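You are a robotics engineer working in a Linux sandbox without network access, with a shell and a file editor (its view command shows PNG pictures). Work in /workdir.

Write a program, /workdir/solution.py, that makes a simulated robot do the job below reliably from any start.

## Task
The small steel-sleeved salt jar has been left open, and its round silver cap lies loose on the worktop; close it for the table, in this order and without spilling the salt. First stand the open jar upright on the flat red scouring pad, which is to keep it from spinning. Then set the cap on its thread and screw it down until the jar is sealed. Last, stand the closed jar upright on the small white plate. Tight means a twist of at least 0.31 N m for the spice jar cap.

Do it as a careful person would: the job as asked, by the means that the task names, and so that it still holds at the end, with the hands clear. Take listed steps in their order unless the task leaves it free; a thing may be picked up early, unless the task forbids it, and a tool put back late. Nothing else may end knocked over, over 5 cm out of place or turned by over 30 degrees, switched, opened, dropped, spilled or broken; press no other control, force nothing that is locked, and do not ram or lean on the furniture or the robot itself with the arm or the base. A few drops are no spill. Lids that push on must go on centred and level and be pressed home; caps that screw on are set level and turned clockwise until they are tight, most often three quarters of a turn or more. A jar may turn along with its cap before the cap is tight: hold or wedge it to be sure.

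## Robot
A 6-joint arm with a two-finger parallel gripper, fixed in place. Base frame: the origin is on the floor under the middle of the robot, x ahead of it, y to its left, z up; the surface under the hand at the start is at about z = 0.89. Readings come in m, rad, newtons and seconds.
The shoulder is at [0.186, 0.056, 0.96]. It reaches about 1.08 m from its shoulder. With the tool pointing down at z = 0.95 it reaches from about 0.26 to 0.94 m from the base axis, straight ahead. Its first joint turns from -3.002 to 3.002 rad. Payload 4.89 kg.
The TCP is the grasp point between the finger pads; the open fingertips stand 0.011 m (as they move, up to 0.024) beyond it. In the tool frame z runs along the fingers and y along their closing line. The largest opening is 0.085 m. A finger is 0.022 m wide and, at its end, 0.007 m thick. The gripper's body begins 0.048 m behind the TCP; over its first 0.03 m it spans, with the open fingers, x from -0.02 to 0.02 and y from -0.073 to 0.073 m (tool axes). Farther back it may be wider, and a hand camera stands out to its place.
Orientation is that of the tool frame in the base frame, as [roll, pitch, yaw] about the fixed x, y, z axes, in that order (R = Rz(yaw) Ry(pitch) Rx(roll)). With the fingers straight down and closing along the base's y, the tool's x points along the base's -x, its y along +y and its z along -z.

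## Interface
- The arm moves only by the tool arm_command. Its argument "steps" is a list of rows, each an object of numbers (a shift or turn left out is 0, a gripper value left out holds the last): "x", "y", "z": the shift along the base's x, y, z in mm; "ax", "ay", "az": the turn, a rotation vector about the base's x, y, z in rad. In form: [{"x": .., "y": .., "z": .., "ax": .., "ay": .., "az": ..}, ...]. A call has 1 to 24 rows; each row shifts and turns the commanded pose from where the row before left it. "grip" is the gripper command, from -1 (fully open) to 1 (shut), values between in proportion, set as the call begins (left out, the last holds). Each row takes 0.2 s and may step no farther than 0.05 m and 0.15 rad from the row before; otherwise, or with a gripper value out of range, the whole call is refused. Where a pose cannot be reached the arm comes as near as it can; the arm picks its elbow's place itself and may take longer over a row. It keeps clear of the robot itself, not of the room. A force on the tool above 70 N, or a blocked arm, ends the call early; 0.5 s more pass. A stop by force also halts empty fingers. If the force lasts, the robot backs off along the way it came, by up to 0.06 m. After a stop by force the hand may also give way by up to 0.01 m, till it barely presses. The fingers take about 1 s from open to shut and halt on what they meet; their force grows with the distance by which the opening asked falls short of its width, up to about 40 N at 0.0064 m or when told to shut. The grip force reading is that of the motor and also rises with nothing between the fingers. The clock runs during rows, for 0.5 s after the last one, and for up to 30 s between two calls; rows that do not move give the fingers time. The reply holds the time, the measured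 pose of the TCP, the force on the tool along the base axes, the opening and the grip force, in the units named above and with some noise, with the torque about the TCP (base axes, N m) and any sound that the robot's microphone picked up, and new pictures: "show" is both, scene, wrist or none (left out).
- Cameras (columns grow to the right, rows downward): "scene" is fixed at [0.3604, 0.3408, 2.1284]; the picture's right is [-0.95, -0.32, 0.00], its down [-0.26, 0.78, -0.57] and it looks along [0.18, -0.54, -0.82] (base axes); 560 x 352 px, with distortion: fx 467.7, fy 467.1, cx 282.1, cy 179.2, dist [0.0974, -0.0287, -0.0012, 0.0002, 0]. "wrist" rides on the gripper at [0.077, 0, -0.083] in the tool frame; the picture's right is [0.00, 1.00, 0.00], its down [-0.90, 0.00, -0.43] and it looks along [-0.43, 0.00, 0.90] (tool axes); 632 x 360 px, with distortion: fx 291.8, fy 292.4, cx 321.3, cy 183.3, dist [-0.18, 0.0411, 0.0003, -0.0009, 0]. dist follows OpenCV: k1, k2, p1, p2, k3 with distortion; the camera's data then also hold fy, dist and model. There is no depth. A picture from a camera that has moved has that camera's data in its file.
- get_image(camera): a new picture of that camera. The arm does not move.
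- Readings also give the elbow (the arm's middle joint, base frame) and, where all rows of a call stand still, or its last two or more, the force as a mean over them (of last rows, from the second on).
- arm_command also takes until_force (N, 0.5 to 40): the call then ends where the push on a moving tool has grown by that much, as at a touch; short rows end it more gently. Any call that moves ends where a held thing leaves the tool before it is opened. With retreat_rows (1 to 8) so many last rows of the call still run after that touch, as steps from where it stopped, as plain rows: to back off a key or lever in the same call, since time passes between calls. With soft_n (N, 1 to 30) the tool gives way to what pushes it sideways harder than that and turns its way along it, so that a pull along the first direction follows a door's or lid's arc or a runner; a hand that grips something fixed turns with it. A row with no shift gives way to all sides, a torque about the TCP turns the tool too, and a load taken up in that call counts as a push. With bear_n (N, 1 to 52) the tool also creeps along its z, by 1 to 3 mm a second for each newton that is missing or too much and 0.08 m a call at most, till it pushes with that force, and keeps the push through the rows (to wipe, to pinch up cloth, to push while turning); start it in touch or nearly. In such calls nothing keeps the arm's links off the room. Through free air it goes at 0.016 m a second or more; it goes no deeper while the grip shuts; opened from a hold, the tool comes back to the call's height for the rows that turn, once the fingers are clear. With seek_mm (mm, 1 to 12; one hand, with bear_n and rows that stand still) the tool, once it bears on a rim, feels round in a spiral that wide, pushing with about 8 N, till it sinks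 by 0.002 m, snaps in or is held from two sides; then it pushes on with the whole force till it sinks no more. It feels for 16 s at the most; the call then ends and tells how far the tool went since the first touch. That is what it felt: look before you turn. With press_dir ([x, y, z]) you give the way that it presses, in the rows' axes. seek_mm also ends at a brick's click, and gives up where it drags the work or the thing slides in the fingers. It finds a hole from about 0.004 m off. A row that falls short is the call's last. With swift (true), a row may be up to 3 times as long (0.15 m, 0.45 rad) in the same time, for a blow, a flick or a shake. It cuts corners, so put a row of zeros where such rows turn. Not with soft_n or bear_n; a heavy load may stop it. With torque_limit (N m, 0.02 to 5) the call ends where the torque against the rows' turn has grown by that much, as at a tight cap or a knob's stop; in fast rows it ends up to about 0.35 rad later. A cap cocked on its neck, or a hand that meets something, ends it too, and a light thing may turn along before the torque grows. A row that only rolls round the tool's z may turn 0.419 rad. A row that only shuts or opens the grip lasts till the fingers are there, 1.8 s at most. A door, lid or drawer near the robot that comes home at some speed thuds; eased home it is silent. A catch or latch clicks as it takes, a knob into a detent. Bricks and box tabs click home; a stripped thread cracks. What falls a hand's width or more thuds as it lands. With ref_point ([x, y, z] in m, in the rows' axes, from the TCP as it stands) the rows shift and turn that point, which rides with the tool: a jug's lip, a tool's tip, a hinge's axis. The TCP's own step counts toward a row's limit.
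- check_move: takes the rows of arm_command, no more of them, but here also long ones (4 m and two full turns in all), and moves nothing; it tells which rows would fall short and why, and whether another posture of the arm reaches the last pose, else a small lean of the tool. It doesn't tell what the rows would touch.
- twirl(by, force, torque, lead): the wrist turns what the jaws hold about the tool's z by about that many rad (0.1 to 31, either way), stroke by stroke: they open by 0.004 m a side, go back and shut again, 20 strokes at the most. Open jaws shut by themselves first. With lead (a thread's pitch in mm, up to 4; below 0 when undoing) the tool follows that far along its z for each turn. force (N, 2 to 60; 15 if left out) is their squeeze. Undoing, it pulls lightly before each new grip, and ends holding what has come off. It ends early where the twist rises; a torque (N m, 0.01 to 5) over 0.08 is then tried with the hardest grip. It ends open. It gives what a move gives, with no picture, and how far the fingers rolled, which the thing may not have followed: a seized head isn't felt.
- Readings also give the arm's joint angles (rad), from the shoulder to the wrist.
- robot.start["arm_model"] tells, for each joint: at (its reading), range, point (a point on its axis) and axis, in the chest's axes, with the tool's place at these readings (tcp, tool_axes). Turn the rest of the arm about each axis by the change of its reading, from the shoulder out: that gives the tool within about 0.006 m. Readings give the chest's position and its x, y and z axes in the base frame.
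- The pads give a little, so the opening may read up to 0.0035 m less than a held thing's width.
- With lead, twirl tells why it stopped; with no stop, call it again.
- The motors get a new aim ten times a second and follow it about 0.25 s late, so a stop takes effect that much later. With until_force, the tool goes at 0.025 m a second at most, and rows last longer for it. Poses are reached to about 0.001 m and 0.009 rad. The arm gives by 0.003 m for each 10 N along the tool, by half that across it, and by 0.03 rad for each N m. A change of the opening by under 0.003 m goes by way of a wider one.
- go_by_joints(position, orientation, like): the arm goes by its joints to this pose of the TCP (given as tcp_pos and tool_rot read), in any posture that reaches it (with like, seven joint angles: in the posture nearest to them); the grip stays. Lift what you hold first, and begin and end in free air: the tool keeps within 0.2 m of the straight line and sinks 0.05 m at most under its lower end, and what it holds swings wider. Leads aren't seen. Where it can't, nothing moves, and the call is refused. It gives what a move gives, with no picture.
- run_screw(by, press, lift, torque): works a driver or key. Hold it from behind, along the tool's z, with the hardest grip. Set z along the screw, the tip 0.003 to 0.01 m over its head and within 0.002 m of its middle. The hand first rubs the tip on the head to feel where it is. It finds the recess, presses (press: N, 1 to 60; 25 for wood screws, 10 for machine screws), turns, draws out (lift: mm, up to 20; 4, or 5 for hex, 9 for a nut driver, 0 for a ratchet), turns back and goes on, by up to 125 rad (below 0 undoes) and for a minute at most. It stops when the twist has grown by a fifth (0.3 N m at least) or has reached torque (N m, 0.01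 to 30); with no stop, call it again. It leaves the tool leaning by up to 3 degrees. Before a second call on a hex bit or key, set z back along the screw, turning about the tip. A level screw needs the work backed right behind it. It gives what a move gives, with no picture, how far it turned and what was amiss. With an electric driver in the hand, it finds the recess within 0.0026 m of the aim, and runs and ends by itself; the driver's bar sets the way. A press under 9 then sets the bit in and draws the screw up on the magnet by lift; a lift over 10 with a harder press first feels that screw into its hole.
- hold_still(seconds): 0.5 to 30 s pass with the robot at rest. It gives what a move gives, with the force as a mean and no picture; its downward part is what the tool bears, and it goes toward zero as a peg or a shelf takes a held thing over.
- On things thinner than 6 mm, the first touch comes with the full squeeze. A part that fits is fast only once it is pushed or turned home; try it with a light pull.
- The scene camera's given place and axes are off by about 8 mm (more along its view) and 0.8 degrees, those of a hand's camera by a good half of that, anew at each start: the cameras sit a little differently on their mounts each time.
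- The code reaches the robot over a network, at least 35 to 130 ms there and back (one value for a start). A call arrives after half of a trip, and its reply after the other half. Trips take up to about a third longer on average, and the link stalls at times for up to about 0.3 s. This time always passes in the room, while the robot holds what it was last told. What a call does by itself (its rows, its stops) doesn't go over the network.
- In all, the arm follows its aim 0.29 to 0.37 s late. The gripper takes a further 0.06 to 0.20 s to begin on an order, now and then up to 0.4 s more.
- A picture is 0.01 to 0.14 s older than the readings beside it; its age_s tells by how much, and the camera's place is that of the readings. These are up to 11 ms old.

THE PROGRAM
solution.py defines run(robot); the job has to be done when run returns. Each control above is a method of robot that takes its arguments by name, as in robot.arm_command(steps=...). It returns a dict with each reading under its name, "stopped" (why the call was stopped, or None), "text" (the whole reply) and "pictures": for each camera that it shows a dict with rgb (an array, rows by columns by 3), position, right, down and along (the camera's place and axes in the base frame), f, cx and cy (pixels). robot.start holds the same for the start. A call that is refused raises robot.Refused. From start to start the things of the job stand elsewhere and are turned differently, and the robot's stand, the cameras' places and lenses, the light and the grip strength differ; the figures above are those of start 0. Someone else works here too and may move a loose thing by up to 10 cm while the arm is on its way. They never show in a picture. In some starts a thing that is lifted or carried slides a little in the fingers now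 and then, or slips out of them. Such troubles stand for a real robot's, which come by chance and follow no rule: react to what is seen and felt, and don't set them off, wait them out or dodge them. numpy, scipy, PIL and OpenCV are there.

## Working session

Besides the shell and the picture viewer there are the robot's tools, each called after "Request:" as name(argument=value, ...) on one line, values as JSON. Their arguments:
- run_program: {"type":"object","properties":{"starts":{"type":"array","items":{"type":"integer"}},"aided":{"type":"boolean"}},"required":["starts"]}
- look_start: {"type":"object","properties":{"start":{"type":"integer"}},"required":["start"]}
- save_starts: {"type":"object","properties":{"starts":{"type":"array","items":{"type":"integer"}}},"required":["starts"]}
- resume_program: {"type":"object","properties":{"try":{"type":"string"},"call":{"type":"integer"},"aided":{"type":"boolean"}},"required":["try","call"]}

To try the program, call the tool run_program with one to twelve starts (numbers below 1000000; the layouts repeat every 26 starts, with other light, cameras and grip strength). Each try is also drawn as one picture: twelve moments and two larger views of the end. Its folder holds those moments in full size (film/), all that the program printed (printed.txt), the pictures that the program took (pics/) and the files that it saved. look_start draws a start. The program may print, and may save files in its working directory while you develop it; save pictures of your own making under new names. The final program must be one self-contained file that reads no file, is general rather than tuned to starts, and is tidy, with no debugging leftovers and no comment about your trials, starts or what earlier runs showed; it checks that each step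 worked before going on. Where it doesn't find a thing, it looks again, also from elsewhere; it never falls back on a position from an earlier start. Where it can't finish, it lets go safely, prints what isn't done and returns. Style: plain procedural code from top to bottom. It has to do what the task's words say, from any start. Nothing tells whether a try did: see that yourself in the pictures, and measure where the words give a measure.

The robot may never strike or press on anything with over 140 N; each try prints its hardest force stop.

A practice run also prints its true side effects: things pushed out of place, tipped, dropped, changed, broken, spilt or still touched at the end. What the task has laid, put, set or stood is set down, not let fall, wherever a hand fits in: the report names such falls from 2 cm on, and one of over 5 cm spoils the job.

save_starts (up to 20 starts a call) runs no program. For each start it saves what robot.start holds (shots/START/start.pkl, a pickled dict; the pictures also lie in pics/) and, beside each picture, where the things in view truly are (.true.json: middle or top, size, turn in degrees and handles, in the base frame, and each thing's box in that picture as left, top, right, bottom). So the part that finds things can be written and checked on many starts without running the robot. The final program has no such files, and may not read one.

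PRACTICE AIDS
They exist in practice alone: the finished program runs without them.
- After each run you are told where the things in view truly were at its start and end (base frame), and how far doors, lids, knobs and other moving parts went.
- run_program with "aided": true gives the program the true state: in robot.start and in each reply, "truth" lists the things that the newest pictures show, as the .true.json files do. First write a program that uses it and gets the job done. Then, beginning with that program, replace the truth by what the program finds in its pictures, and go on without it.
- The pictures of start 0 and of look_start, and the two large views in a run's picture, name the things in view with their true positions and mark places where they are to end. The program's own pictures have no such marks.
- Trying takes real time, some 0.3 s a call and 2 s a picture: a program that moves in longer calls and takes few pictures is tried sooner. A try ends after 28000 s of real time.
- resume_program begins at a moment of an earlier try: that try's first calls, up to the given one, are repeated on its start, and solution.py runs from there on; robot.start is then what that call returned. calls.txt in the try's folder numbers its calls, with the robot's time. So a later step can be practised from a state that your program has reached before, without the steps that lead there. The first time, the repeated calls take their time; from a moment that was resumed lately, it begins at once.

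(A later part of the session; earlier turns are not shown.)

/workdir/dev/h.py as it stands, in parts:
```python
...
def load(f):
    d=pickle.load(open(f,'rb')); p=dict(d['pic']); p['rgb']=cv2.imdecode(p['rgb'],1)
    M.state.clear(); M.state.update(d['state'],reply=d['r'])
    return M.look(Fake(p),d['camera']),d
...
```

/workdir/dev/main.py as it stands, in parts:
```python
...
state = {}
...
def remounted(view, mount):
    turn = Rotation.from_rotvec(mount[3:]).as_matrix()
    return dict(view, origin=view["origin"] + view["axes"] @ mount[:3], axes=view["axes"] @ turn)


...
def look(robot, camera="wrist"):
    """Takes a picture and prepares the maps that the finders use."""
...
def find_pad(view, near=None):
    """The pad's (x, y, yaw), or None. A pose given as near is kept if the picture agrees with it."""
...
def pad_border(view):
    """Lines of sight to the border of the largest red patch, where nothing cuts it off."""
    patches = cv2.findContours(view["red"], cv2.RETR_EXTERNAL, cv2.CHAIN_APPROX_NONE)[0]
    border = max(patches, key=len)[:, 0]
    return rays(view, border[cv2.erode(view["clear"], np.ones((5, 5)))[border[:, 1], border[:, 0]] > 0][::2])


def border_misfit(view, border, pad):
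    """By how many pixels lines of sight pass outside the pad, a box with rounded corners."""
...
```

Request:
run_program(starts=[112,113,114,115,116,117,118,119,120,121,122,123], aided=false)

```text
start 112: the program ran to its end; ended at 216 s after 143 calls; force stops 0; side effects: none; picture: runs/035_start112/film.png
truly, at the start (base frame, m): rock salt jar middle [0.948, -0.064, 0.938], turned -92.0 degrees; scouring pad middle [0.648, -0.337, 0.895], turned -23.0 degrees; side plate middle [0.746, -0.551, 0.9], turned -59.0 degrees
truly, at the end (base frame, m): rock salt jar middle [0.746, -0.552, 0.944], turned -113.0 degrees; scouring pad middle [0.648, -0.346, 0.895], turned -23.0 degrees; side plate middle [0.746, -0.551, 0.9], turned -59.0 degrees; spice jar cap middle [0.746, -0.552, 1.0], turned -7.0 degrees; rubber glove middle [0.79, -0.5, 1.285], its own corners [[0.722, -0.461, 1.217], [0.725, -0.48, 1.226], [0.849, -0.534, 1.149], [0.825, -0.508, 1.449]], 15% lying open; rubber glove middle [0.812, -0.487, 1.285], its own corners [[0.746, -0.444, 1.217], [0.777, -0.479, 1.448], [0.876, -0.512, 1.149], [0.855, -0.494, 1.234]], 16% lying open; wooden spatula middle [0.795, -0.245, 1.285], turned -38.0 degrees; cotton glove middle [0.785, -0.384, 1.342], its own corners [[0.731, -0.334, 1.339], [0.747, -0.365, 1.267], [0.822, -0.426, 1.265], [0.811, -0.397, 1.436]], 22% lying open; palm scrubber middle [0.804, -0.313, 1.352], turned -150.0 degrees; slotted wooden block middle [0.93, -0.425, 0.985], turned -90.0 degrees; palm scrubber middle [0.786, -0.282, 1.36], turned -150.0 degrees; cotton glove middle [0.817, -0.38, 1.342], its own corners [[0.78, -0.338, 1.265], [0.791, -0.367, 1.436], [0.871, -0.43, 1.339], [0.855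, -0.399, 1.267]], 23% lying open; wide turner middle [0.796, -0.194, 1.32], turned -38.0 degrees; sesame mill head middle [0.94, -0.257, 1.053], turned to -0.0 degrees (shut 0.0, open 360.0); sesame mill middle [0.94, -0.257, 0.959], turned -90.0 degrees; narrow turner middle [0.794, -0.149, 1.327], turned -38.0 degrees
truly, parts that move: sesame mill head turns from 0 (shut) to 360 (open) degrees: -0 at the start, -0 to -0 on the way, -0 at the end; pepper mill head turns from 0 (shut) to 360 (open) degrees: 0 at the start, 0 to 0 on the way, 0 at the end; small tongs arm turns from 0 (shut) to 3 (open) degrees: -0 at the start, -0 to -0 on the way, -0 at the end; long tongs arm turns from 0 (shut) to 4 (open) degrees: -0 at the start, -0 to -0 on the way, -0 at the end
The jar is closed and stands on the plate.

start 113: the program ran to its end; ended at 233 s after 138 calls; force stops 0; side effects: none; picture: runs/035_start113/film.png
truly, at the start (base frame, m): rock salt jar middle [1.019, -0.105, 0.938], turned 143.0 degrees; scouring pad middle [0.423, -0.173, 0.895], turned 47.0 degrees; side plate middle [0.69, -0.538, 0.9], turned -139.0 degrees; spice jar cap middle [0.59, -0.13, 0.897], turned -90.0 degrees; ladle middle [0.843, -0.114, 1.326], turned -38.0 degrees; serving spoon middle [0.846, -0.151, 1.323], turned -38.0 degrees; mug middle [0.68, 0.07, 0.937], turned 110.0 degrees; narrow turner middle [0.844, -0.199, 1.327], turned -38.0 degrees; wide turner middle [0.846, -0.244, 1.32], turned -38.0 degrees; wooden spatula middle [0.845, -0.295, 1.285], turned -38.0 degrees; palm scrubber middle [0.836, -0.332, 1.36], turned -150.0 degrees; palm scrubber middle [0.854, -0.363, 1.352], turned -150.0 degrees; sesame pinch pot middle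 [0.86, 0.06, 0.913], turned -90.0 degrees; tumbler middle [0.8, 0.18, 0.936], turned -90.0 degrees
truly, at the end (base frame, m): rock salt jar middle [0.688, -0.538, 0.944], turned 127.0 degrees; scouring pad middle [0.424, -0.174, 0.895], turned 46.0 degrees; side plate middle [0.69, -0.538, 0.9], turned -139.0 degrees; spice jar cap middle [0.688, -0.538, 1.0], turned -34.0 degrees; wooden spatula middle [0.845, -0.295, 1.285], turned -38.0 degrees; rubber glove middle [0.84, -0.55, 1.285], its own corners [[0.772, -0.511, 1.217], [0.775, -0.53, 1.226], [0.899, -0.584, 1.149], [0.875, -0.558, 1.449]], 15% lying open; cotton glove middle [0.835, -0.434, 1.342], its own corners [[0.781, -0.384, 1.339], [0.797, -0.415, 1.267], [0.872, -0.476, 1.265], [0.861, -0.447, 1.436]], 22% lying open; palm scrubber middle [0.836, -0.332, 1.36], turned -150.0 degrees; wide turner middle [0.846, -0.244, 1.32], turned -38.0 degrees; rubber glove middle [0.862, -0.537, 1.285], its own corners [[0.796, -0.494, 1.217], [0.827, -0.529, 1.448], [0.926, -0.562, 1.149], [0.905, -0.544, 1.234]], 16% lying open; palm scrubber middle [0.854, -0.363, 1.352], turned -150.0 degrees; cotton glove middle [0.867, -0.43, 1.342], its own corners [[0.83, -0.388, 1.265], [0.841, -0.417, 1.436], [0.921, -0.48, 1.339], [0.905, -0.449, 1.267]], 23% lying open; narrow turner middle [0.844, -0.199, 1.327], turned -38.0 degrees
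truly, parts that move: pepper mill head turns from 0 (shut) to 360 (open) degrees: 0 at the start, 0 to 0 on the way, 0 at the end; sesame mill head turns from 0 (shut) to 360 (open) degrees: -0 at the start, -0 to -0 on the way, -0 at the end; strip light switch turns from -5 (shut) to 5 (open) degrees: 5 at the start, 5 to 5 on the way, 5 at the end; small tongs arm turns from 0 (shut) to 3 (open) degrees: -0 at the start, -0 to -0 on the way, -0 at the end
The jar is closed and stands on the plate.

start 114: the program ran to its end; ended at 52 s after 33 calls; force stops 0; side effects: none; picture: runs/035_start114/film.png
truly, at the start (base frame, m): rock salt jar middle [0.937, -0.096, 0.938], turned 133.0 degrees; scouring pad middle [0.724, -0.427, 0.895], turned -17.0 degrees; side plate middle [0.481, -0.491, 0.9], turned 21.0 degrees
truly, at the end (base frame, m): rock salt jar middle [0.937, -0.096, 0.938], turned 133.0 degrees; scouring pad middle [0.724, -0.427, 0.895], turned -17.0 degrees; side plate middle [0.481, -0.491, 0.9], turned 21.0 degrees; wooden spatula middle [0.795, -0.295, 1.285], turned -38.0 degrees; rubber glove middle [0.79, -0.55, 1.285], its own corners [[0.722, -0.511, 1.217], [0.725, -0.53, 1.226], [0.849, -0.584, 1.149], [0.825, -0.558, 1.449]], 15% lying open; rubber glove middle [0.812, -0.537, 1.285], its own corners [[0.746, -0.494, 1.217], [0.777, -0.529, 1.448], [0.876, -0.562, 1.149], [0.855, -0.544, 1.234]], 16% lying open; cotton glove middle [0.785, -0.434, 1.342], its own corners [[0.731, -0.384, 1.339], [0.747, -0.415, 1.267], [0.822, -0.476, 1.265], [0.811, -0.447, 1.436]], 22% lying open; palm scrubber middle [0.786, -0.332, 1.36], turned -150.0 degrees; wide turner middle [0.796, -0.244, 1.32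], turned -38.0 degrees; cotton glove middle [0.817, -0.43, 1.342], its own corners [[0.78, -0.388, 1.265], [0.791, -0.417, 1.436], [0.871, -0.48, 1.339], [0.855, -0.449, 1.267]], 23% lying open; sesame mill head middle [0.94, -0.307, 1.053], turned to -0.0 degrees (shut 0.0, open 360.0); slotted wooden block middle [0.93, -0.475, 0.985], turned -90.0 degrees; sesame mill middle [0.94, -0.307, 0.959], turned -90.0 degrees; pepper mill head middle [0.94, -0.238, 1.053], turned to 0.0 degrees (shut 0.0, open 360.0); narrow turner middle [0.794, -0.199, 1.327], turned -38.0 degrees; spice jar cap middle [0.54, -0.13, 0.897], turned -90.0 degrees
truly, parts that move: sesame mill head turns from 0 (shut) to 360 (open) degrees: -0 at the start, -0 to -0 on the way, -0 at the end; pepper mill head turns from 0 (shut) to 360 (open) degrees: 0 at the start, 0 to 0 on the way, 0 at the end
Stopped, as the red pad couldn't be measured. Not done: stand the jar on the pad, screw the cap tight, stand the jar on the plate.

start 115: the program ran to its end; ended at 192 s after 125 calls; force stops 0; side effects: none; picture: runs/035_start115/film.png
truly, at the start (base frame, m): rock salt jar middle [1.011, -0.009, 0.938], turned -22.0 degrees; scouring pad middle [0.743, -0.123, 0.895], turned -12.0 degrees; side plate middle [0.677, -0.573, 0.9], turned 106.0 degrees; cereal bowl middle [0.69, 0.32, 0.921], turned -90.0 degrees; mug middle [0.68, 0.12, 0.937], turned 110.0 degrees; tumbler middle [0.8, 0.23, 0.936], turned -90.0 degrees
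truly, at the end (base frame, m): rock salt jar middle [0.679, -0.573, 0.944], turned -63.0 degrees; scouring pad middle [0.744, -0.125, 0.895], turned -13.0 degrees; side plate middle [0.677, -0.573, 0.9], turned 106.0 degrees; spice jar cap middle [0.679, -0.573, 1.0], turned 81.0 degrees; rubber glove middle [0.84, -0.5, 1.285], its own corners [[0.772, -0.461, 1.217], [0.775, -0.48, 1.226], [0.899, -0.534, 1.149], [0.875, -0.508, 1.449]], 15% lying open; rubber glove middle [0.862, -0.487, 1.285], its own corners [[0.796, -0.444, 1.217], [0.827, -0.479, 1.448], [0.926, -0.512, 1.149], [0.905, -0.494, 1.234]], 16% lying open; cotton glove middle [0.835, -0.384, 1.342], its own corners [[0.781, -0.334, 1.339], [0.797, -0.365, 1.267], [0.872, -0.426, 1.265], [0.861, -0.397, 1.436]], 22% lying open; wooden spatula middle [0.845, -0.245, 1.285], turned -38.0 degrees; palm scrubber middle [0.854, -0.313, 1.352], turned -150.0 degrees; palm scrubber middle [0.836, -0.282, 1.36], turned -150.0 degrees
truly, parts that move: pepper mill head turns from 0 (shut) to 360 (open) degrees: 0 at the start, 0 to 0 on the way, 0 at the end; sesame mill head turns from 0 (shut) to 360 (open) degrees: -0 at the start, -0 to -0 on the way, -0 at the end; strip light switch turns from -5 (shut) to 5 (open) degrees: 5 at the start, 5 to 5 on the way, 5 at the end; downlight switch turns from -5 (shut) to 5 (open) degrees: 5 at the start, 5 to 5 on the way, 5 at the end; small tongs arm turns from 0 (shut) to 3 (open) degrees: -0 at the start, -0 to -0 on the way, -0 at the end
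The jar is closed and stands on the plate.

start 116: the program ran to its end; ended at 202 s after 133 calls; force stops 0; side effects: none; picture: runs/035_start116/film.png
truly, at the start (base frame, m): rock salt jar middle [0.907, -0.086, 0.938], turned 111.0 degrees; scouring pad middle [0.71, -0.176, 0.895], turned -3.0 degrees; side plate middle [0.673, -0.535, 0.9], turned 125.0 degrees; wide turner middle [0.796, -0.244, 1.32], turned -38.0 degrees; narrow turner middle [0.794, -0.199, 1.327], turned -38.0 degrees; wooden spatula middle [0.795, -0.295, 1.285], turned -38.0 degrees; serving spoon middle [0.796, -0.151, 1.323], turned -38.0 degrees; ladle middle [0.793, -0.114, 1.326], turned -38.0 degrees; spice jar cap middle [0.54, -0.13, 0.897], turned -90.0 degrees; palm scrubber middle [0.786, -0.332, 1.36], turned -150.0 degrees; cotton glove middle [0.785, -0.434, 1.342], its own corners [[0.731, -0.384, 1.339], [0.747, -0.415, 1.267], [0.822, -0.476, 1.265], [0.811, -0.447, 1.436]], 22% lying open; cotton glove middle [0.817, -0.43, 1.342], its own corners [[0.78, -0.388, 1.265], [0.791, -0.417, 1.436], [0.871, -0.48, 1.339], [0.855, -0.449, 1.267]], 23% lying open; mug middle [0.63, 0.07, 0.937], turned 110.0 degrees; rubber glove middle [0.79, -0.549, 1.285], its own corners [[0.722, -0.511, 1.217], [0.725, -0.53, 1.226], [0.849, -0.584, 1.149], [0.825, -0.557, 1.449]], 15% lying open; rubber glove middle [0.812, -0.536, 1.285], its own corners [[0.746, -0.494, 1.217], [0.777, -0.529, 1.448], [0.876, -0.561, 1.149], [0.855, -0.543, 1.234]], 16% lying open; pepper mill head middle [0.94, -0.238, 1.053], turned to 0.0 degrees (shut 0.0, open 360.0)
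truly, at the end (base frame, m): rock salt jar middle [0.674, -0.535, 0.944], turned 70.0 degrees; scouring pad middle [0.714, -0.176, 0.895], turned -4.0 degrees; side plate middle [0.673, -0.535, 0.9], turned 126.0 degrees; spice jar cap middle [0.674, -0.535, 1.0], turned 84.0 degrees; wooden spatula middle [0.795, -0.295, 1.285], turned -38.0 degrees; rubber glove middle [0.79, -0.549, 1.285], its own corners [[0.722, -0.511, 1.217], [0.725, -0.53, 1.226], [0.849, -0.584, 1.149], [0.825, -0.557, 1.449]], 15% lying open; wide turner middle [0.796, -0.244, 1.32], turned -38.0 degrees; cotton glove middle [0.785, -0.434, 1.342], its own corners [[0.731, -0.384, 1.339], [0.747, -0.415, 1.267], [0.822, -0.476, 1.265], [0.811, -0.447, 1.436]], 22% lying open; palm scrubber middle [0.786, -0.332, 1.36], turned -150.0 degrees; rubber glove middle [0.812, -0.536, 1.285], its own corners [[0.746, -0.494, 1.217], [0.777, -0.529, 1.448], [0.876, -0.561, 1.149], [0.855, -0.543, 1.234]], 16% lying open; cotton glove middle [0.817, -0.43, 1.342], its own corners [[0.78, -0.388, 1.265], [0.791, -0.417, 1.436], [0.871, -0.48, 1.339], [0.855, -0.449, 1.267]], 23% lying open; narrow turner middle [0.794, -0.199, 1.327], turned -38.0 degrees; sesame mill head middle [0.94, -0.306, 1.053], turned to -0.0 degrees (shut 0.0, open 360.0); slotted wooden block middle [0.93, -0.475, 0.985], turned -90.0 degrees; serving spoon middle [0.796, -0.151, 1.323], turned -38.0 degrees
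truly, parts that move: pepper mill head turns from 0 (shut) to 360 (open) degrees: 0 at the start, 0 to 0 on the way, 0 at the end; sesame mill head turns from 0 (shut) to 360 (open) degrees: -0 at the start, -0 to -0 on the way, -0 at the end; kitchen scale tare button slides from 0 (shut) to 2 (open) mm: -0 at the start, -0 to -0 on the way, -0 at the end
The jar is closed and stands on the plate.

start 117: the program ran to its end; ended at 206 s after 132 calls; force stops 0; side effects: none; picture: runs/035_start117/film.png
truly, at the start (base frame, m): rock salt jar middle [0.885, -0.038, 0.938], turned -91.0 degrees; scouring pad middle [0.556, -0.188, 0.895], turned 175.0 degrees; side plate middle [0.489, -0.469, 0.9], turned -172.0 degrees; mug middle [0.63, 0.12, 0.937], turned 110.0 degrees; cereal bowl middle [0.64, 0.32, 0.921], turned -90.0 degrees
truly, at the end (base frame, m): rock salt jar middle [0.489, -0.47, 0.944], turned -134.0 degrees; scouring pad middle [0.558, -0.19, 0.895], turned 175.0 degrees; side plate middle [0.489, -0.469, 0.9], turned -172.0 degrees; spice jar cap middle [0.489, -0.47, 1.0], turned -166.0 degrees
truly, parts that move: pepper mill head turns from 0 (shut) to 360 (open) degrees: 0 at the start, 0 to 0 on the way, 0 at the end; sesame mill head turns from 0 (shut) to 360 (open) degrees: -0 at the start, -0 to -0 on the way, -0 at the end; cutlery drawer slides from 0 (shut) to 420 (open) mm: 0 at the start, 0 to 0 on the way, 0 at the end
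The jar is closed and stands on the plate.

start 118: the program ran to its end; ended at 190 s after 125 calls; force stops 0; side effects: none; picture: runs/035_start118/film.png
truly, at the start (base frame, m): rock salt jar middle [0.894, -0.072, 0.938], turned -24.0 degrees; scouring pad middle [0.674, -0.284, 0.895], turned 19.0 degrees; side plate middle [0.727, -0.572, 0.9], turned -172.0 degrees; mug middle [0.63, 0.07, 0.937], turned 110.0 degrees; cereal bowl middle [0.64, 0.27, 0.921], turned -90.0 degrees; tumbler middle [0.75, 0.18, 0.936], turned -90.0 degrees; kitchen scale tare button middle [0.604, 0.405, 0.909], slid to -0.0 (shut 0.0, open 0.002); ladle middle [0.793, -0.114, 1.326], turned -38.0 degrees; sesame pinch pot middle [0.81, 0.06, 0.913], turned -90.0 degrees; spice jar cap middle [0.54, -0.13, 0.897], turned -90.0 degrees; serving spoon middle [0.796, -0.151, 1.323], turned -38.0 degrees; measuring jug middle [0.9, 0.2, 0.962], turned 90.0 degrees; kitchen scale middle [0.69, 0.46, 0.899], turned -90.0 degrees
truly, at the end (base frame, m): rock salt jar middle [0.728, -0.572, 0.944], turned -28.0 degrees; scouring pad middle [0.675, -0.284, 0.895], turned 18.0 degrees; side plate middle [0.727, -0.572, 0.9], turned -172.0 degrees; spice jar cap middle [0.728, -0.572, 1.0], turned 13.0 degrees; rubber glove middle [0.79, -0.55, 1.285], its own corners [[0.722, -0.511, 1.217], [0.725, -0.53, 1.226], [0.849, -0.584, 1.149], [0.825, -0.558, 1.449]], 15% lying open; wooden spatula middle [0.795, -0.295, 1.285], turned -38.0 degrees; rubber glove middle [0.812, -0.537, 1.285], its own corners [[0.746, -0.494, 1.217], [0.777, -0.529, 1.448], [0.876, -0.562, 1.149], [0.855, -0.544, 1.234]], 16% lying open; cotton glove middle [0.785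, -0.434, 1.342], its own corners [[0.731, -0.384, 1.339], [0.747, -0.415, 1.267], [0.822, -0.476, 1.265], [0.811, -0.447, 1.436]], 22% lying open; palm scrubber middle [0.804, -0.363, 1.352], turned -150.0 degrees; palm scrubber middle [0.786, -0.332, 1.36], turned -150.0 degrees; wide turner middle [0.796, -0.244, 1.32], turned -38.0 degrees; cotton glove middle [0.817, -0.43, 1.342], its own corners [[0.78, -0.388, 1.265], [0.791, -0.417, 1.436], [0.871, -0.48, 1.339], [0.855, -0.449, 1.267]], 23% lying open; slotted wooden block middle [0.93, -0.475, 0.985], turned -90.0 degrees; sesame mill head middle [0.94, -0.307, 1.053], turned to -0.0 degrees (shut 0.0, open 360.0); narrow turner middle [0.794, -0.199, 1.327], turned -38.0 degrees; sesame mill middle [0.94, -0.307, 0.959], turned -90.0 degrees
truly, parts that move: kitchen scale tare button slides from 0 (shut) to 2 (open) mm: -0 at the start, -0 to -0 on the way, -0 at the end; pepper mill head turns from 0 (shut) to 360 (open) degrees: 0 at the start, 0 to 0 on the way, 0 at the end; sesame mill head turns from 0 (shut) to 360 (open) degrees: -0 at the start, -0 to -0 on the way, -0 at the end; small tongs arm turns from 0 (shut) to 3 (open) degrees: -0 at the start, -0 to -0 on the way, -0 at the end
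The jar is closed and stands on the plate.

start 119: the program ran to its end; ended at 180 s after 123 calls; force stops 0; side effects: none; picture: runs/035_start119/film.png
truly, at the start (base frame, m): rock salt jar middle [0.956, -0.061, 0.938], turned -68.0 degrees; scouring pad middle [0.752, -0.184, 0.895], turned -52.0 degrees; side plate middle [0.528, -0.589, 0.9], turned 34.0 degrees; ladle middle [0.843, -0.114, 1.326], turned -38.0 degrees; spice jar cap middle [0.59, -0.13, 0.897], turned -90.0 degrees; serving spoon middle [0.846, -0.151, 1.323], turned -38.0 degrees; mug middle [0.68, 0.07, 0.937], turned 110.0 degrees; narrow turner middle [0.844, -0.199, 1.327], turned -38.0 degrees; wide turner middle [0.846, -0.244, 1.32], turned -38.0 degrees; wooden spatula middle [0.845, -0.295, 1.285], turned -38.0 degrees
truly, at the end (base frame, m): rock salt jar middle [0.53, -0.588, 0.944], turned -119.0 degrees; scouring pad middle [0.753, -0.183, 0.895], turned -53.0 degrees; side plate middle [0.528, -0.589, 0.9], turned 34.0 degrees; spice jar cap middle [0.53, -0.588, 1.0], turned 71.0 degrees
truly, parts that move: pepper mill head turns from 0 (shut) to 360 (open) degrees: 0 at the start, 0 to 0 on the way, 0 at the end; sesame mill head turns from 0 (shut) to 360 (open) degrees: -0 at the start, -0 to -0 on the way, -0 at the end; cutlery drawer slides from 0 (shut) to 420 (open) mm: 0 at the start, 0 to 0 on the way, 0 at the end; strip light switch turns from -5 (shut) to 5 (open) degrees: 5 at the start, 5 to 5 on the way, 5 at the end
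The jar is closed and stands on the plate.

start 120: the program ran to its end; ended at 199 s after 127 calls; force stops 0; side effects: none; picture: runs/035_start120/film.png
truly, at the start (base frame, m): rock salt jar middle [0.894, -0.157, 0.938], turned 19.0 degrees; scouring pad middle [0.752, -0.236, 0.895], turned -54.0 degrees; side plate middle [0.389, -0.616, 0.9], turned -178.0 degrees; spice jar cap middle [0.54, -0.18, 0.897], turned -90.0 degrees; ladle middle [0.793, -0.164, 1.326], turned -38.0 degrees; serving spoon middle [0.796, -0.201, 1.323], turned -38.0 degrees; mug middle [0.63, 0.02, 0.937], turned 110.0 degrees; narrow turner middle [0.794, -0.249, 1.327], turned -38.0 degrees; wide turner middle [0.796, -0.294, 1.32], turned -38.0 degrees; wooden spatula middle [0.795, -0.345, 1.285], turned -38.0 degrees; palm scrubber middle [0.786, -0.382, 1.36], turned -150.0 degrees; sesame pinch pot middle [0.81, 0.01, 0.913], turned -90.0 degrees; palm scrubber middle [0.804, -0.413, 1.352], turned -150.0 degrees; tumbler middle [0.75, 0.13, 0.936], turned -90.0 degrees; spice jar cap middle [0.933, -0.233, 0.994], turned -90.0 degrees; pepper mill head middle [0.94, -0.288, 1.053], turned to 0.0 degrees (shut 0.0, open 360.0)
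truly, at the end (base frame, m): rock salt jar middle [0.39, -0.616, 0.944], turned -21.0 degrees; scouring pad middle [0.753, -0.238, 0.895], turned -55.0 degrees; side plate middle [0.389, -0.616, 0.9], turned -178.0 degrees; spice jar cap middle [0.39, -0.616, 1.0], turned 74.0 degrees
truly, parts that move: pepper mill head turns from 0 (shut) to 360 (open) degrees: 0 at the start, 0 to 0 on the way, 0 at the end; sesame mill head turns from 0 (shut) to 360 (open) degrees: -0 at the start, -0 to -0 on the way, -0 at the end; cutlery drawer slides from 0 (shut) to 420 (open) mm: 0 at the start, 0 to 0 on the way, 0 at the end
The jar is closed and stands on the plate.

start 121: the program ran to its end; ended at 207 s after 142 calls; force stops 0; side effects: none; picture: runs/035_start121/film.png
truly, at the start (base frame, m): rock salt jar middle [0.904, -0.149, 0.938], turned 66.0 degrees; scouring pad middle [0.684, -0.314, 0.895], turned 132.0 degrees; side plate middle [0.614, -0.63, 0.9], turned -49.0 degrees; ladle middle [0.793, -0.164, 1.326], turned -38.0 degrees; serving spoon middle [0.796, -0.201, 1.323], turned -38.0 degrees; spice jar cap middle [0.54, -0.18, 0.897], turned -90.0 degrees; narrow turner middle [0.794, -0.249, 1.327], turned -38.0 degrees; mug middle [0.63, 0.02, 0.937], turned 110.0 degrees; wide turner middle [0.796, -0.294, 1.32], turned -38.0 degrees; wooden spatula middle [0.795, -0.345, 1.285], turned -38.0 degrees; palm scrubber middle [0.786, -0.382, 1.36], turned -150.0 degrees; palm scrubber middle [0.804, -0.413, 1.352], turned -150.0 degrees; sesame pinch pot middle [0.81, 0.01, 0.913], turned -90.0 degrees; tumbler middle [0.75, 0.13, 0.936], turned -90.0 degrees
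truly, at the end (base frame, m): rock salt jar middle [0.616, -0.63, 0.944], turned 21.0 degrees; scouring pad middle [0.684, -0.317, 0.895], turned 131.0 degrees; side plate middle [0.614, -0.63, 0.9], turned -49.0 degrees; spice jar cap middle [0.616, -0.63, 1.0], turned 118.0 degrees; wooden spatula middle [0.795, -0.345, 1.285], turned -38.0 degrees; rubber glove middle [0.79, -0.6, 1.285], its own corners [[0.722, -0.561, 1.217], [0.725, -0.58, 1.226], [0.848, -0.634, 1.149], [0.825, -0.608, 1.449]], 15% lying open; cotton glove middle [0.785, -0.484, 1.342], its own corners [[0.731, -0.434, 1.339], [0.747, -0.465, 1.267], [0.822, -0.526, 1.265], [0.811, -0.497, 1.436]], 22% lying open; rubber glove middle [0.812, -0.587, 1.285], its own corners [[0.746, -0.544, 1.217], [0.777, -0.579, 1.448], [0.876, -0.612, 1.149], [0.855, -0.594, 1.234]], 16% lying open; palm scrubber middle [0.786, -0.382, 1.36], turned -150.0 degrees; wide turner middle [0.796, -0.294, 1.32], turned -38.0 degrees; palm scrubber middle [0.804, -0.413, 1.352], turned -150.0 degrees; cotton glove middle [0.817, -0.48, 1.342], its own corners [[0.78, -0.438, 1.265], [0.791, -0.467, 1.436], [0.871, -0.53, 1.339], [0.855, -0.499, 1.267]], 23% lying open
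truly, parts that move: pepper mill head turns from 0 (shut) to 360 (open) degrees: 0 at the start, 0 to 0 on the way, 0 at the end; sesame mill head turns from 0 (shut) to 360 (open) degrees: -0 at the start, -0 to -0 on the way, -0 at the end; small tongs arm turns from 0 (shut) to 3 (open) degrees: -0 at the start, -0 to -0 on the way, -0 at the end
The jar is closed and stands on the plate.

start 122: the program ran to its end; ended at 257 s after 154 calls; force stops 0; side effects: none; picture: runs/035_start122/film.png
truly, at the start (base frame, m): rock salt jar middle [0.915, -0.141, 0.938], turned -178.0 degrees; scouring pad middle [0.463, -0.358, 0.895], turned -138.0 degrees; side plate middle [0.587, -0.576, 0.9], turned 170.0 degrees; mug middle [0.68, 0.02, 0.937], turned 110.0 degrees; cereal bowl middle [0.69, 0.22, 0.921], turned -90.0 degrees; kitchen scale tare button middle [0.654, 0.355, 0.909], slid to -0.0 (shut 0.0, open 0.002); tumbler middle [0.8, 0.13, 0.936], turned -90.0 degrees; spice jar cap middle [0.59, -0.18, 0.897], turned -90.0 degrees; cutlery drawer middle [0.601, 0.177, 0.75], slid to 0.0 (shut 0.0, open 0.42)
truly, at the end (base frame, m): rock salt jar middle [0.465, -0.364, 0.947], turned 108.0 degrees; scouring pad middle [0.463, -0.359, 0.894], turned -138.0 degrees; side plate middle [0.587, -0.576, 0.9], turned 170.0 degrees
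truly, parts that move: kitchen scale tare button slides from 0 (shut) to 2 (open) mm: -0 at the start, -0 to -0 on the way, -0 at the end; cutlery drawer slides from 0 (shut) to 420 (open) mm: 0 at the start, 0 to 0 on the way, 0 at the end; pepper mill head turns from 0 (shut) to 360 (open) degrees: 0 at the start, 0 to 0 on the way, 0 at the end; sesame mill head turns from 0 (shut) to 360 (open) degrees: -0 at the start, -0 to -0 on the way, -0 at the end; kettle switch turns from 0 (shut) to 14 (open) degrees: 0 at the start, 0 to 0 on the way, 0 at the end
Stopped, as the white plate wasn't found. Not done: stand the jar on the plate.

start 123: the program ran to its end; ended at 233 s after 139 calls; force stops 0; side effects: none; picture: runs/035_start123/film.png
truly, at the start (base frame, m): rock salt jar middle [0.884, -0.155, 0.938], turned 161.0 degrees; scouring pad middle [0.394, -0.301, 0.895], turned 108.0 degrees; side plate middle [0.53, -0.649, 0.9], turned 79.0 degrees; spice jar cap middle [0.54, -0.18, 0.897], turned -90.0 degrees
truly, at the end (base frame, m): rock salt jar middle [0.53, -0.648, 0.944], turned 100.0 degrees; scouring pad middle [0.393, -0.302, 0.895], turned 107.0 degrees; side plate middle [0.53, -0.649, 0.9], turned 79.0 degrees; spice jar cap middle [0.53, -0.648, 1.0], turned -85.0 degrees
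truly, parts that move: kitchen scale tare button slides from 0 (shut) to 2 (open) mm: -0 at the start, -0 to -0 on the way, -0 at the end; pepper mill head turns from 0 (shut) to 360 (open) degrees: 0 at the start, 0 to 0 on the way, 0 at the end; sesame mill head turns from 0 (shut) to 360 (open) degrees: -0 at the start, -0 to -0 on the way, -0 at the end; small tongs arm turns from 0 (shut) to 3 (open) degrees: -0 at the start, -0 to -0 on the way, -0 at the end
The jar is closed and stands on the plate.
```

```bash
cd /workdir; ls runs/035_start114/pics runs/035_start122/pics | tr '\n' ' '; cat dev/mk.py; cat runs/035_start114/pics/$(ls runs/035_start114/pics | grep json | sed -n 4p); head -c 1500 runs/035_start114/calls.txt
```

```text
runs/035_start114/pics: 000_scene.json 000_scene.png 000_wrist.json 000_wrist.png 002_wrist.json 002_wrist.png 003_scene.json 003_scene.png 005_wrist.json 005_wrist.png 006_wrist.json 006_wrist.png 009_wrist.json 009_wrist.png 011_wrist.json 011_wrist.png 014_wrist.json 014_wrist.png 015_scene.json 015_scene.png 017_wrist.json 017_wrist.png 018_wrist.json 018_wrist.png 021_wrist.json 021_wrist.png 023_wrist.json 023_wrist.png 026_wrist.json 026_wrist.png 027_scene.json 027_scene.png 029_wrist.json 029_wrist.png 030_wrist.json 030_wrist.png 033_wrist.json 033_wrist.png 035_wrist.json 035_wrist.png 038_wrist.json 038_wrist.png  runs/035_start122/pics: 000_scene.json 000_scene.png 000_wrist.json 000_wrist.png 002_wrist.json 002_wrist.png 003_scene.json 003_scene.png 005_wrist.json 005_wrist.png 006_wrist.json 006_wrist.png 009_wrist.json 009_wrist.png 011_wrist.json 011_wrist.png 014_wrist.json 014_wrist.png 015_scene.json 015_scene.png 017_wrist.json 017_wrist.png 020_wrist.json 020_wrist.png 022_wrist.json 022_wrist.png 025_wrist.json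 025_wrist.png 027_wrist.json 027_wrist.png 030_wrist.json 030_wrist.png 032_wrist.json 032_wrist.png 035_wrist.json 035_wrist.png 037_wrist.json 037_wrist.png 040_wrist.json 040_wrist.png 042_wrist.json 042_wrist.png 046_wrist.json 046_wrist.png 048_wrist.json 048_wrist.png 050_wrist.json 050_wrist.png 055_wrist.json 055_wrist.png 058_wrist.json 058_wrist.png 060_wrist.json 060_wrist.png 063_wrist.json 063_wrist.png 065_wrist.json 065_wrist.png 068_wrist.json 068_wrist.png 070_wrist.json 070_wrist.png 073_wrist.json 073_wrist.png 075_wrist.json 075_wrist.png 084_wrist.json 084_wrist.png 087_wrist.json 087_wrist.png 089_wrist.json 089_wrist.png 093_wrist.json 093_wrist.png 095_wrist.json 095_wrist.png 105_wrist.json 105_wrist.png 118_wrist.json 118_wrist.png 131_scene.json 131_scene.png 133_wrist.json 133_wrist.png 135_wrist.json 135_wrist.png 138_wrist.json 138_wrist.png 140_wrist.json 140_wrist.png 142_wrist.json 142_wrist.png 145_wrist.json 145_wrist.png 147_wrist.json 147_wrist.png 149_wrist.json 149_wrist.png 152_wrist.json 152_wrist.png 154_wrist.json 154_wrist.png 156_wrist.json 156_wrist.png 158_wrist.json 158_wrist.png 161_wrist.json 161_wrist.png 163_wrist.json 163_wrist.png 165_wrist.json 165_wrist.png 168_wrist.json 168_wrist.png 170_wrist.json 170_wrist.png 172_wrist.json 172_wrist.png 174_wrist.json 174_wrist.png 177_wrist.json 177_wrist.png 179_wrist.json 179_wrist.png 181_wrist.json 181_wrist.png 183_wrist.json 183_wrist.png import sys,pickle,cv2,numpy as np
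out=sys.argv[1]; cols=int(sys.argv[2]); ims=[]
for f in sys.argv[3:]:
    if f.endswith('.pkl'):
        a=pickle.load(open(f,'rb'))['pic']['rgb']
        if a.ndim<3: a=cv2.imdecode(a,1)
        a=a[:,:,::-1]
    else: a=cv2.imread(f)
    b=np.zeros((360,632,3),np.uint8); 
    if a.shape[0]>360 or a.shape[1]>632: 
        k=min(360/a.shape[0],632/a.shape[1]); a=cv2.resize(a,None,fx=k,fy=k,interpolation=cv2.INTER_AREA)[:360,:632]
    b[:a.shape[0],:a.shape[1]]=a
    cv2.putText(b,'/'.join(f.split('/')[-2:])[-40:],(3,14),0,0.45,(0,0,255),1)
    ims.append(b)
while len(ims)%cols: ims.append(np.zeros_like(ims[0]))
cv2.imwrite(out,np.vstack([np.hstack(ims[i:i+cols]) for i in range(0,len(ims),cols)]),[1,92])
{"position": [0.3435, 0.6316, 1.8273], "right": [-0.958, -0.2869, 0.0], "down": [-0.1764, 0.5889, -0.7887], "along": [0.2263, -0.7555, -0.6148], "f": 467.7, "cx": 282.1, "cy": 179.2, "fy": 467.1, "dist": [0.0974, -0.0287, -0.0012, 0.0002, 0], "model": "radial", "age_s": 0.072}1 3.2 s arm_command
2 3.3 s get_image
3 3.8 s get_image
4 6.6 s arm_command
5 6.7 s get_image
6 7.1 s get_image
7 10.5 s arm_command
8 10.6 s get_image
9 13.9 s arm_command
10 14.0 s get_image
11 17.6 s arm_command
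12 17.7 s get_image
13 18.6 s get_image
14 22.6 s arm_command
15 22.6 s get_image
16 22.9 s get_image
17 26.4 s arm_command
18 26.5 s get_image
19 29.8 s arm_command
20 29.9 s get_image
21 33.5 s arm_command
22 33.6 s get_image
23 34.5 s get_image
24 38.5 s arm_command
25 38.6 s get_image
26 39.0 s get_image
27 42.4 s arm_command
28 42.5 s get_image
29 45.8 s arm_command
30 45.9 s get_image
31 49.5 s arm_command
32 49.7 s get_image
33 52.3 s arm_command
```

```bash
cd /workdir; P=runs/035_start114/pics; python3 dev/mk.py /tmp/a.jpg 3 $P/002_wrist.png $P/003_scene.png $P/006_wrist.png $P/009_wrist.png $P/011_wrist.png $P/014_wrist.png; P=runs/035_start122/pics; python3 dev/mk.py /tmp/b.jpg 3 $P/131_scene.png $P/133_wrist.png $P/135_wrist.png $P/138_wrist.png $P/140_wrist.png $P/142_wrist.png $P/145_wrist.png $P/152_wrist.png $P/158_wrist.png; cat runs/035_start114/pics/009_wrist.json
```

```text
{"position": [0.5601, -0.4818, 1.158], "right": [-0.6172, 0.7868, -0.0052], "down": [0.7075, 0.5579, 0.4339], "along": [0.3444, 0.2641, -0.9009], "f": 291.8, "cx": 321.3, "cy": 183.3, "fy": 292.4, "dist": [-0.18, 0.0411, 0.0003, -0.0009, 0], "model": "radial", "age_s": 0.029}
```

View /tmp/a.jpg

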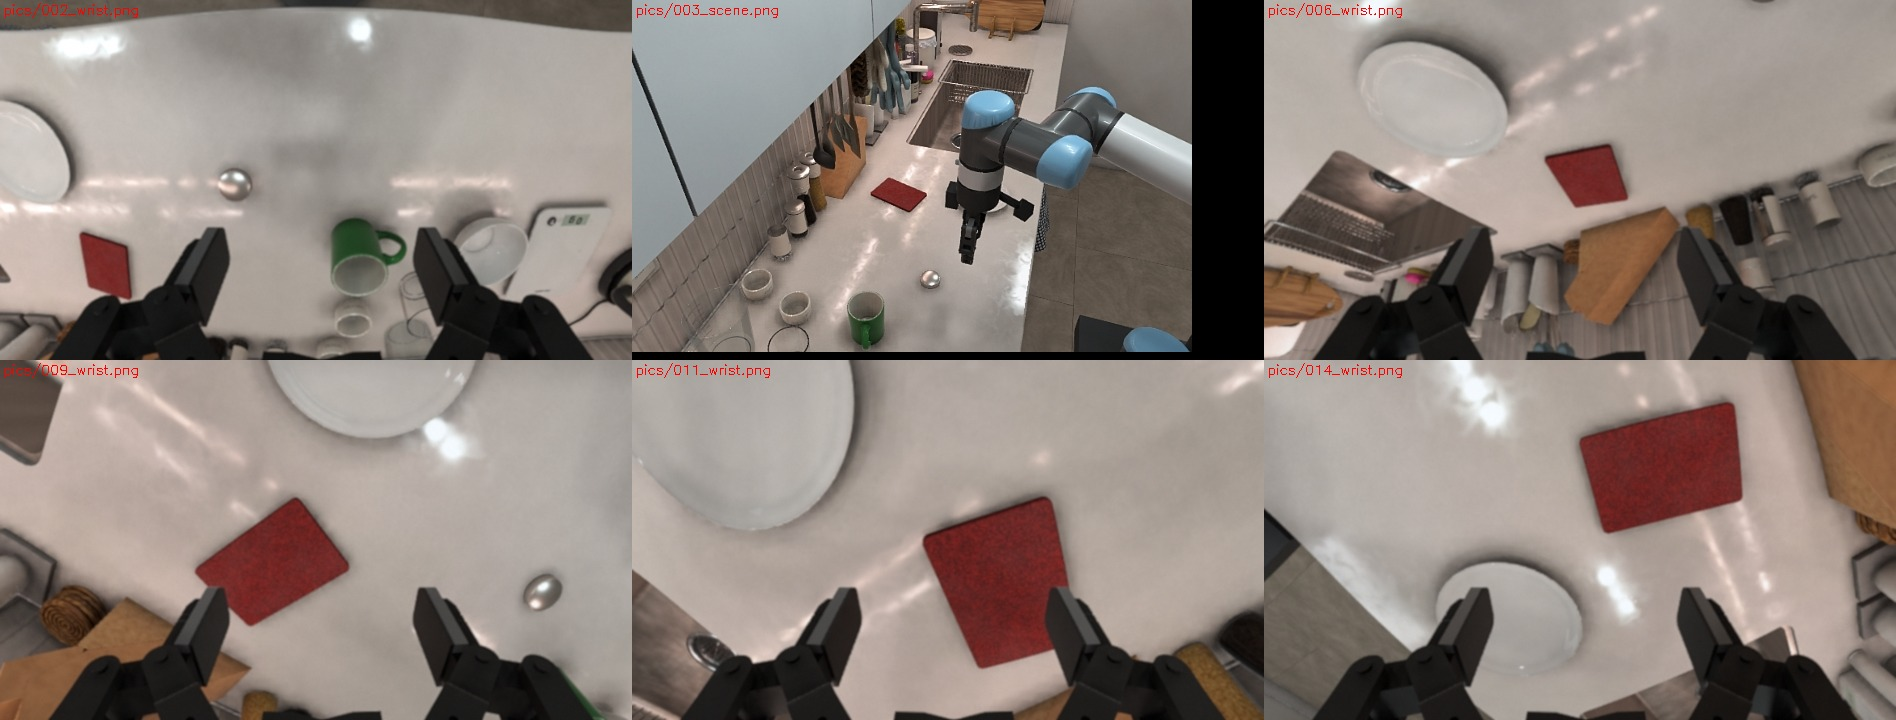

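View /tmp/b.jpg

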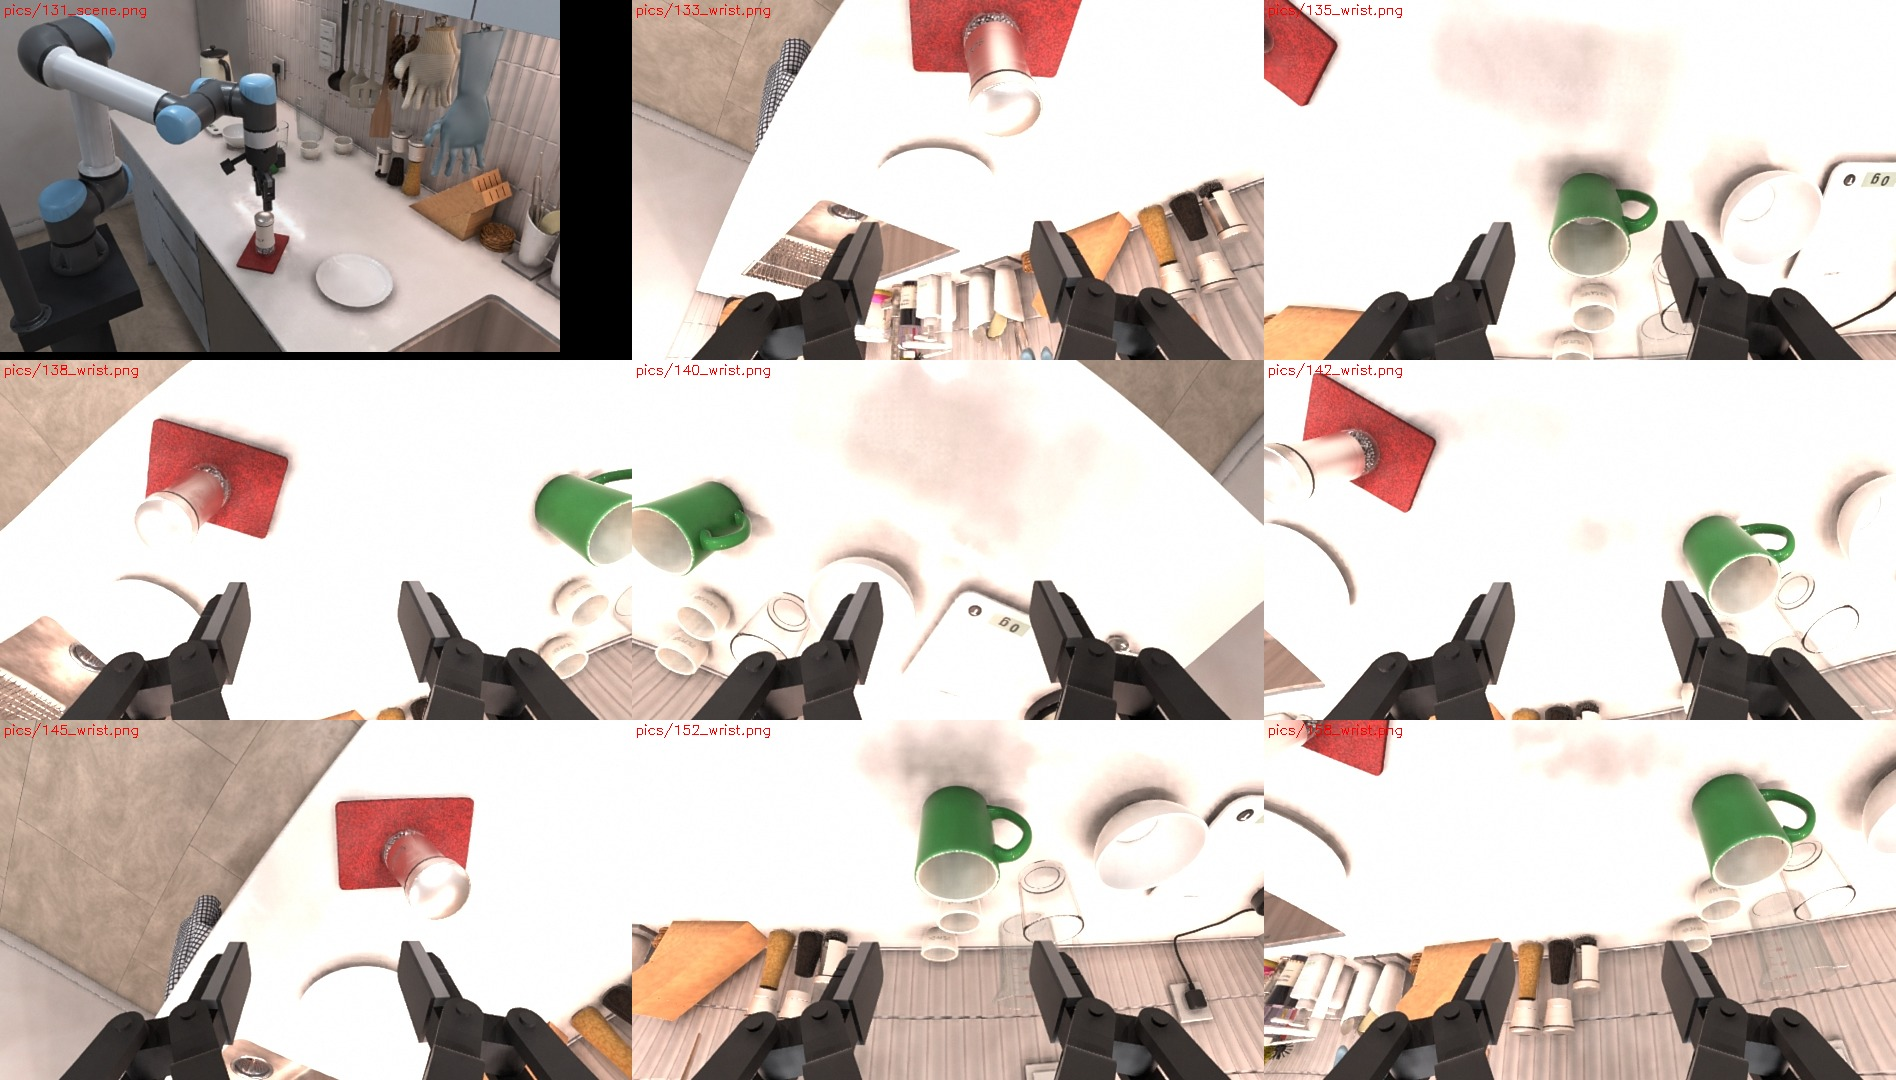

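```bash
cd /workdir; cat > dev/raw.py <<'E'
# views from the pics/ folder of an unaided run
import sys,json,cv2,numpy as np,glob
sys.path.insert(0,'/workdir/dev')
import main as M
from scipy.spatial.transform import Rotation
class Fake:
    def __init__(s,p): s.p=p
    def get_image(s,camera): return {'pictures':{camera:s.p}}
CAM=np.array([[0,1,0],[-0.90,0,-0.43],[-0.43,0,0.90]]).T; CAM=CAM/np.linalg.norm(CAM,axis=0)
def raw(f,opening=0.0854,mount=None):
    p=json.load(open(f[:-4]+'.json')); p['rgb']=cv2.imread(f)[...,::-1].copy(); cam='scene' if 'scene' in f else 'wrist'
    A=np.column_stack([p['right'],p['down'],p['along']]); R=A@CAM.T
    M.state['reply']=dict(tcp_pos=np.array(p['position'])-R@[0.077,0,-0.083],tool_rot=Rotation.from_matrix(R).as_euler('xyz'),opening=opening)
    if mount is not None or 'mount' not in M.state: M.state['mount']=np.zeros(6) if mount is None else mount
    return M.look(Fake(p),cam)
E
cat > /tmp/a.py <<'E'
import sys; sys.path.insert(0,'/workdir/dev')
from raw import *
from main import *
P='/workdir/runs/035_start114/pics/'
for ids in (('006','009','011','014'),('018','021','023','026')):
    views=[raw(P+i+'_wrist.png') for i in ids]
    pad=find_pad(views[0]); print(pad,[find_pad(v,pad) for v in views])
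    borders=[pad_border(v) for v in views]
    def misfits(x): return [border_misfit(remounted(view, x[3:9]), border, x[:3]) - x[9] for view, border in zip(views, borders)]
    fit = least_squares(lambda x: np.concatenate(misfits(x) + [x[3:9] / 0.01]), np.r_[pad, np.zeros(7)], loss="soft_l1", f_scale=0.5, x_scale=[1] * 9 + [100])
    print(fit.x.round(4),[np.median(np.abs(p)).round(2) for p in misfits(fit.x)],[len(b) for b in borders],fit.nfev,fit.status)
cv2.imwrite('/tmp/a.png',np.vstack([np.hstack([v['red']*200+v['clear']*40 for v in views[i:i+2]]) for i in (0,2)]))
E
python3 /tmp/a.py; ls shots | tr '\n' ' '
```

```text
[ 0.71536217 -0.4230608   2.7925268 ] [array([ 0.71536217, -0.4230608 ,  2.7925268 ]), array([ 0.71536217, -0.4230608 ,  2.7925268 ]), array([ 0.71536217, -0.4230608 ,  2.7925268 ]), array([ 0.71536217, -0.4230608 ,  2.7925268 ])]
[ 7.2360e-01 -4.2770e-01  2.8364e+00  4.0000e-04  5.0000e-04 -1.3600e-02
 -1.1000e-02 -5.0000e-04  1.0400e-02 -1.9483e+00] [np.float64(1.14), np.float64(0.34), np.float64(0.34), np.float64(0.3)] [106, 159, 209, 234] 15 2
[ 0.7158031  -0.42315757  2.7925268 ] [array([ 0.7158031 , -0.42315757,  2.7925268 ]), array([ 0.7158031 , -0.42315757,  2.7925268 ]), array([ 0.7158031 , -0.42315757,  2.7925268 ]), array([ 0.7158031 , -0.42315757,  2.7925268 ])]
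[ 7.2380e-01 -4.2860e-01  2.8252e+00  1.0000e-03  4.0000e-04 -1.3400e-02
 -1.1100e-02 -3.9000e-03  2.1200e-02 -1.9684e+00] [np.float64(1.21), np.float64(0.34), np.float64(0.34), np.float64(0.32)] [107, 157, 211, 234] 15 2
0 1 10 11 12 13 14 15 16 17 18 19 2 20 21 22 23 24 25 3 4 5 6 7 8 9 
```

Request:
save_starts(starts=[200,201,202,203,204,205,206,207,208,209,210,211,212,213,214,215,216,217,218,219])

```text
shots/200: start.pkl, pics/000_scene.true.json, pics/000_wrist.true.json
shots/201: start.pkl, pics/000_scene.true.json, pics/000_wrist.true.json
shots/202: start.pkl, pics/000_scene.true.json, pics/000_wrist.true.json
shots/203: start.pkl, pics/000_scene.true.json, pics/000_wrist.true.json
shots/204: start.pkl, pics/000_scene.true.json, pics/000_wrist.true.json
shots/205: start.pkl, pics/000_scene.true.json, pics/000_wrist.true.json
shots/206: start.pkl, pics/000_scene.true.json, pics/000_wrist.true.json
shots/207: start.pkl, pics/000_scene.true.json, pics/000_wrist.true.json
shots/208: start.pkl, pics/000_scene.true.json, pics/000_wrist.true.json
shots/209: start.pkl, pics/000_scene.true.json, pics/000_wrist.true.json
shots/210: start.pkl, pics/000_scene.true.json, pics/000_wrist.true.json
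shots/211: start.pkl, pics/000_scene.true.json, pics/000_wrist.true.json
shots/212: start.pkl, pics/000_scene.true.json, pics/000_wrist.true.json
shots/213: start.pkl, pics/000_scene.true.json, pics/000_wrist.true.json
shots/214: start.pkl, pics/000_scene.true.json, pics/000_wrist.true.json
shots/215: start.pkl, pics/000_scene.true.json, pics/000_wrist.true.json
shots/216: start.pkl, pics/000_scene.true.json, pics/000_wrist.true.json
shots/217: start.pkl, pics/000_scene.true.json, pics/000_wrist.true.json
shots/218: start.pkl, pics/000_scene.true.json, pics/000_wrist.true.json
shots/219: start.pkl, pics/000_scene.true.json, pics/000_wrist.true.json
```

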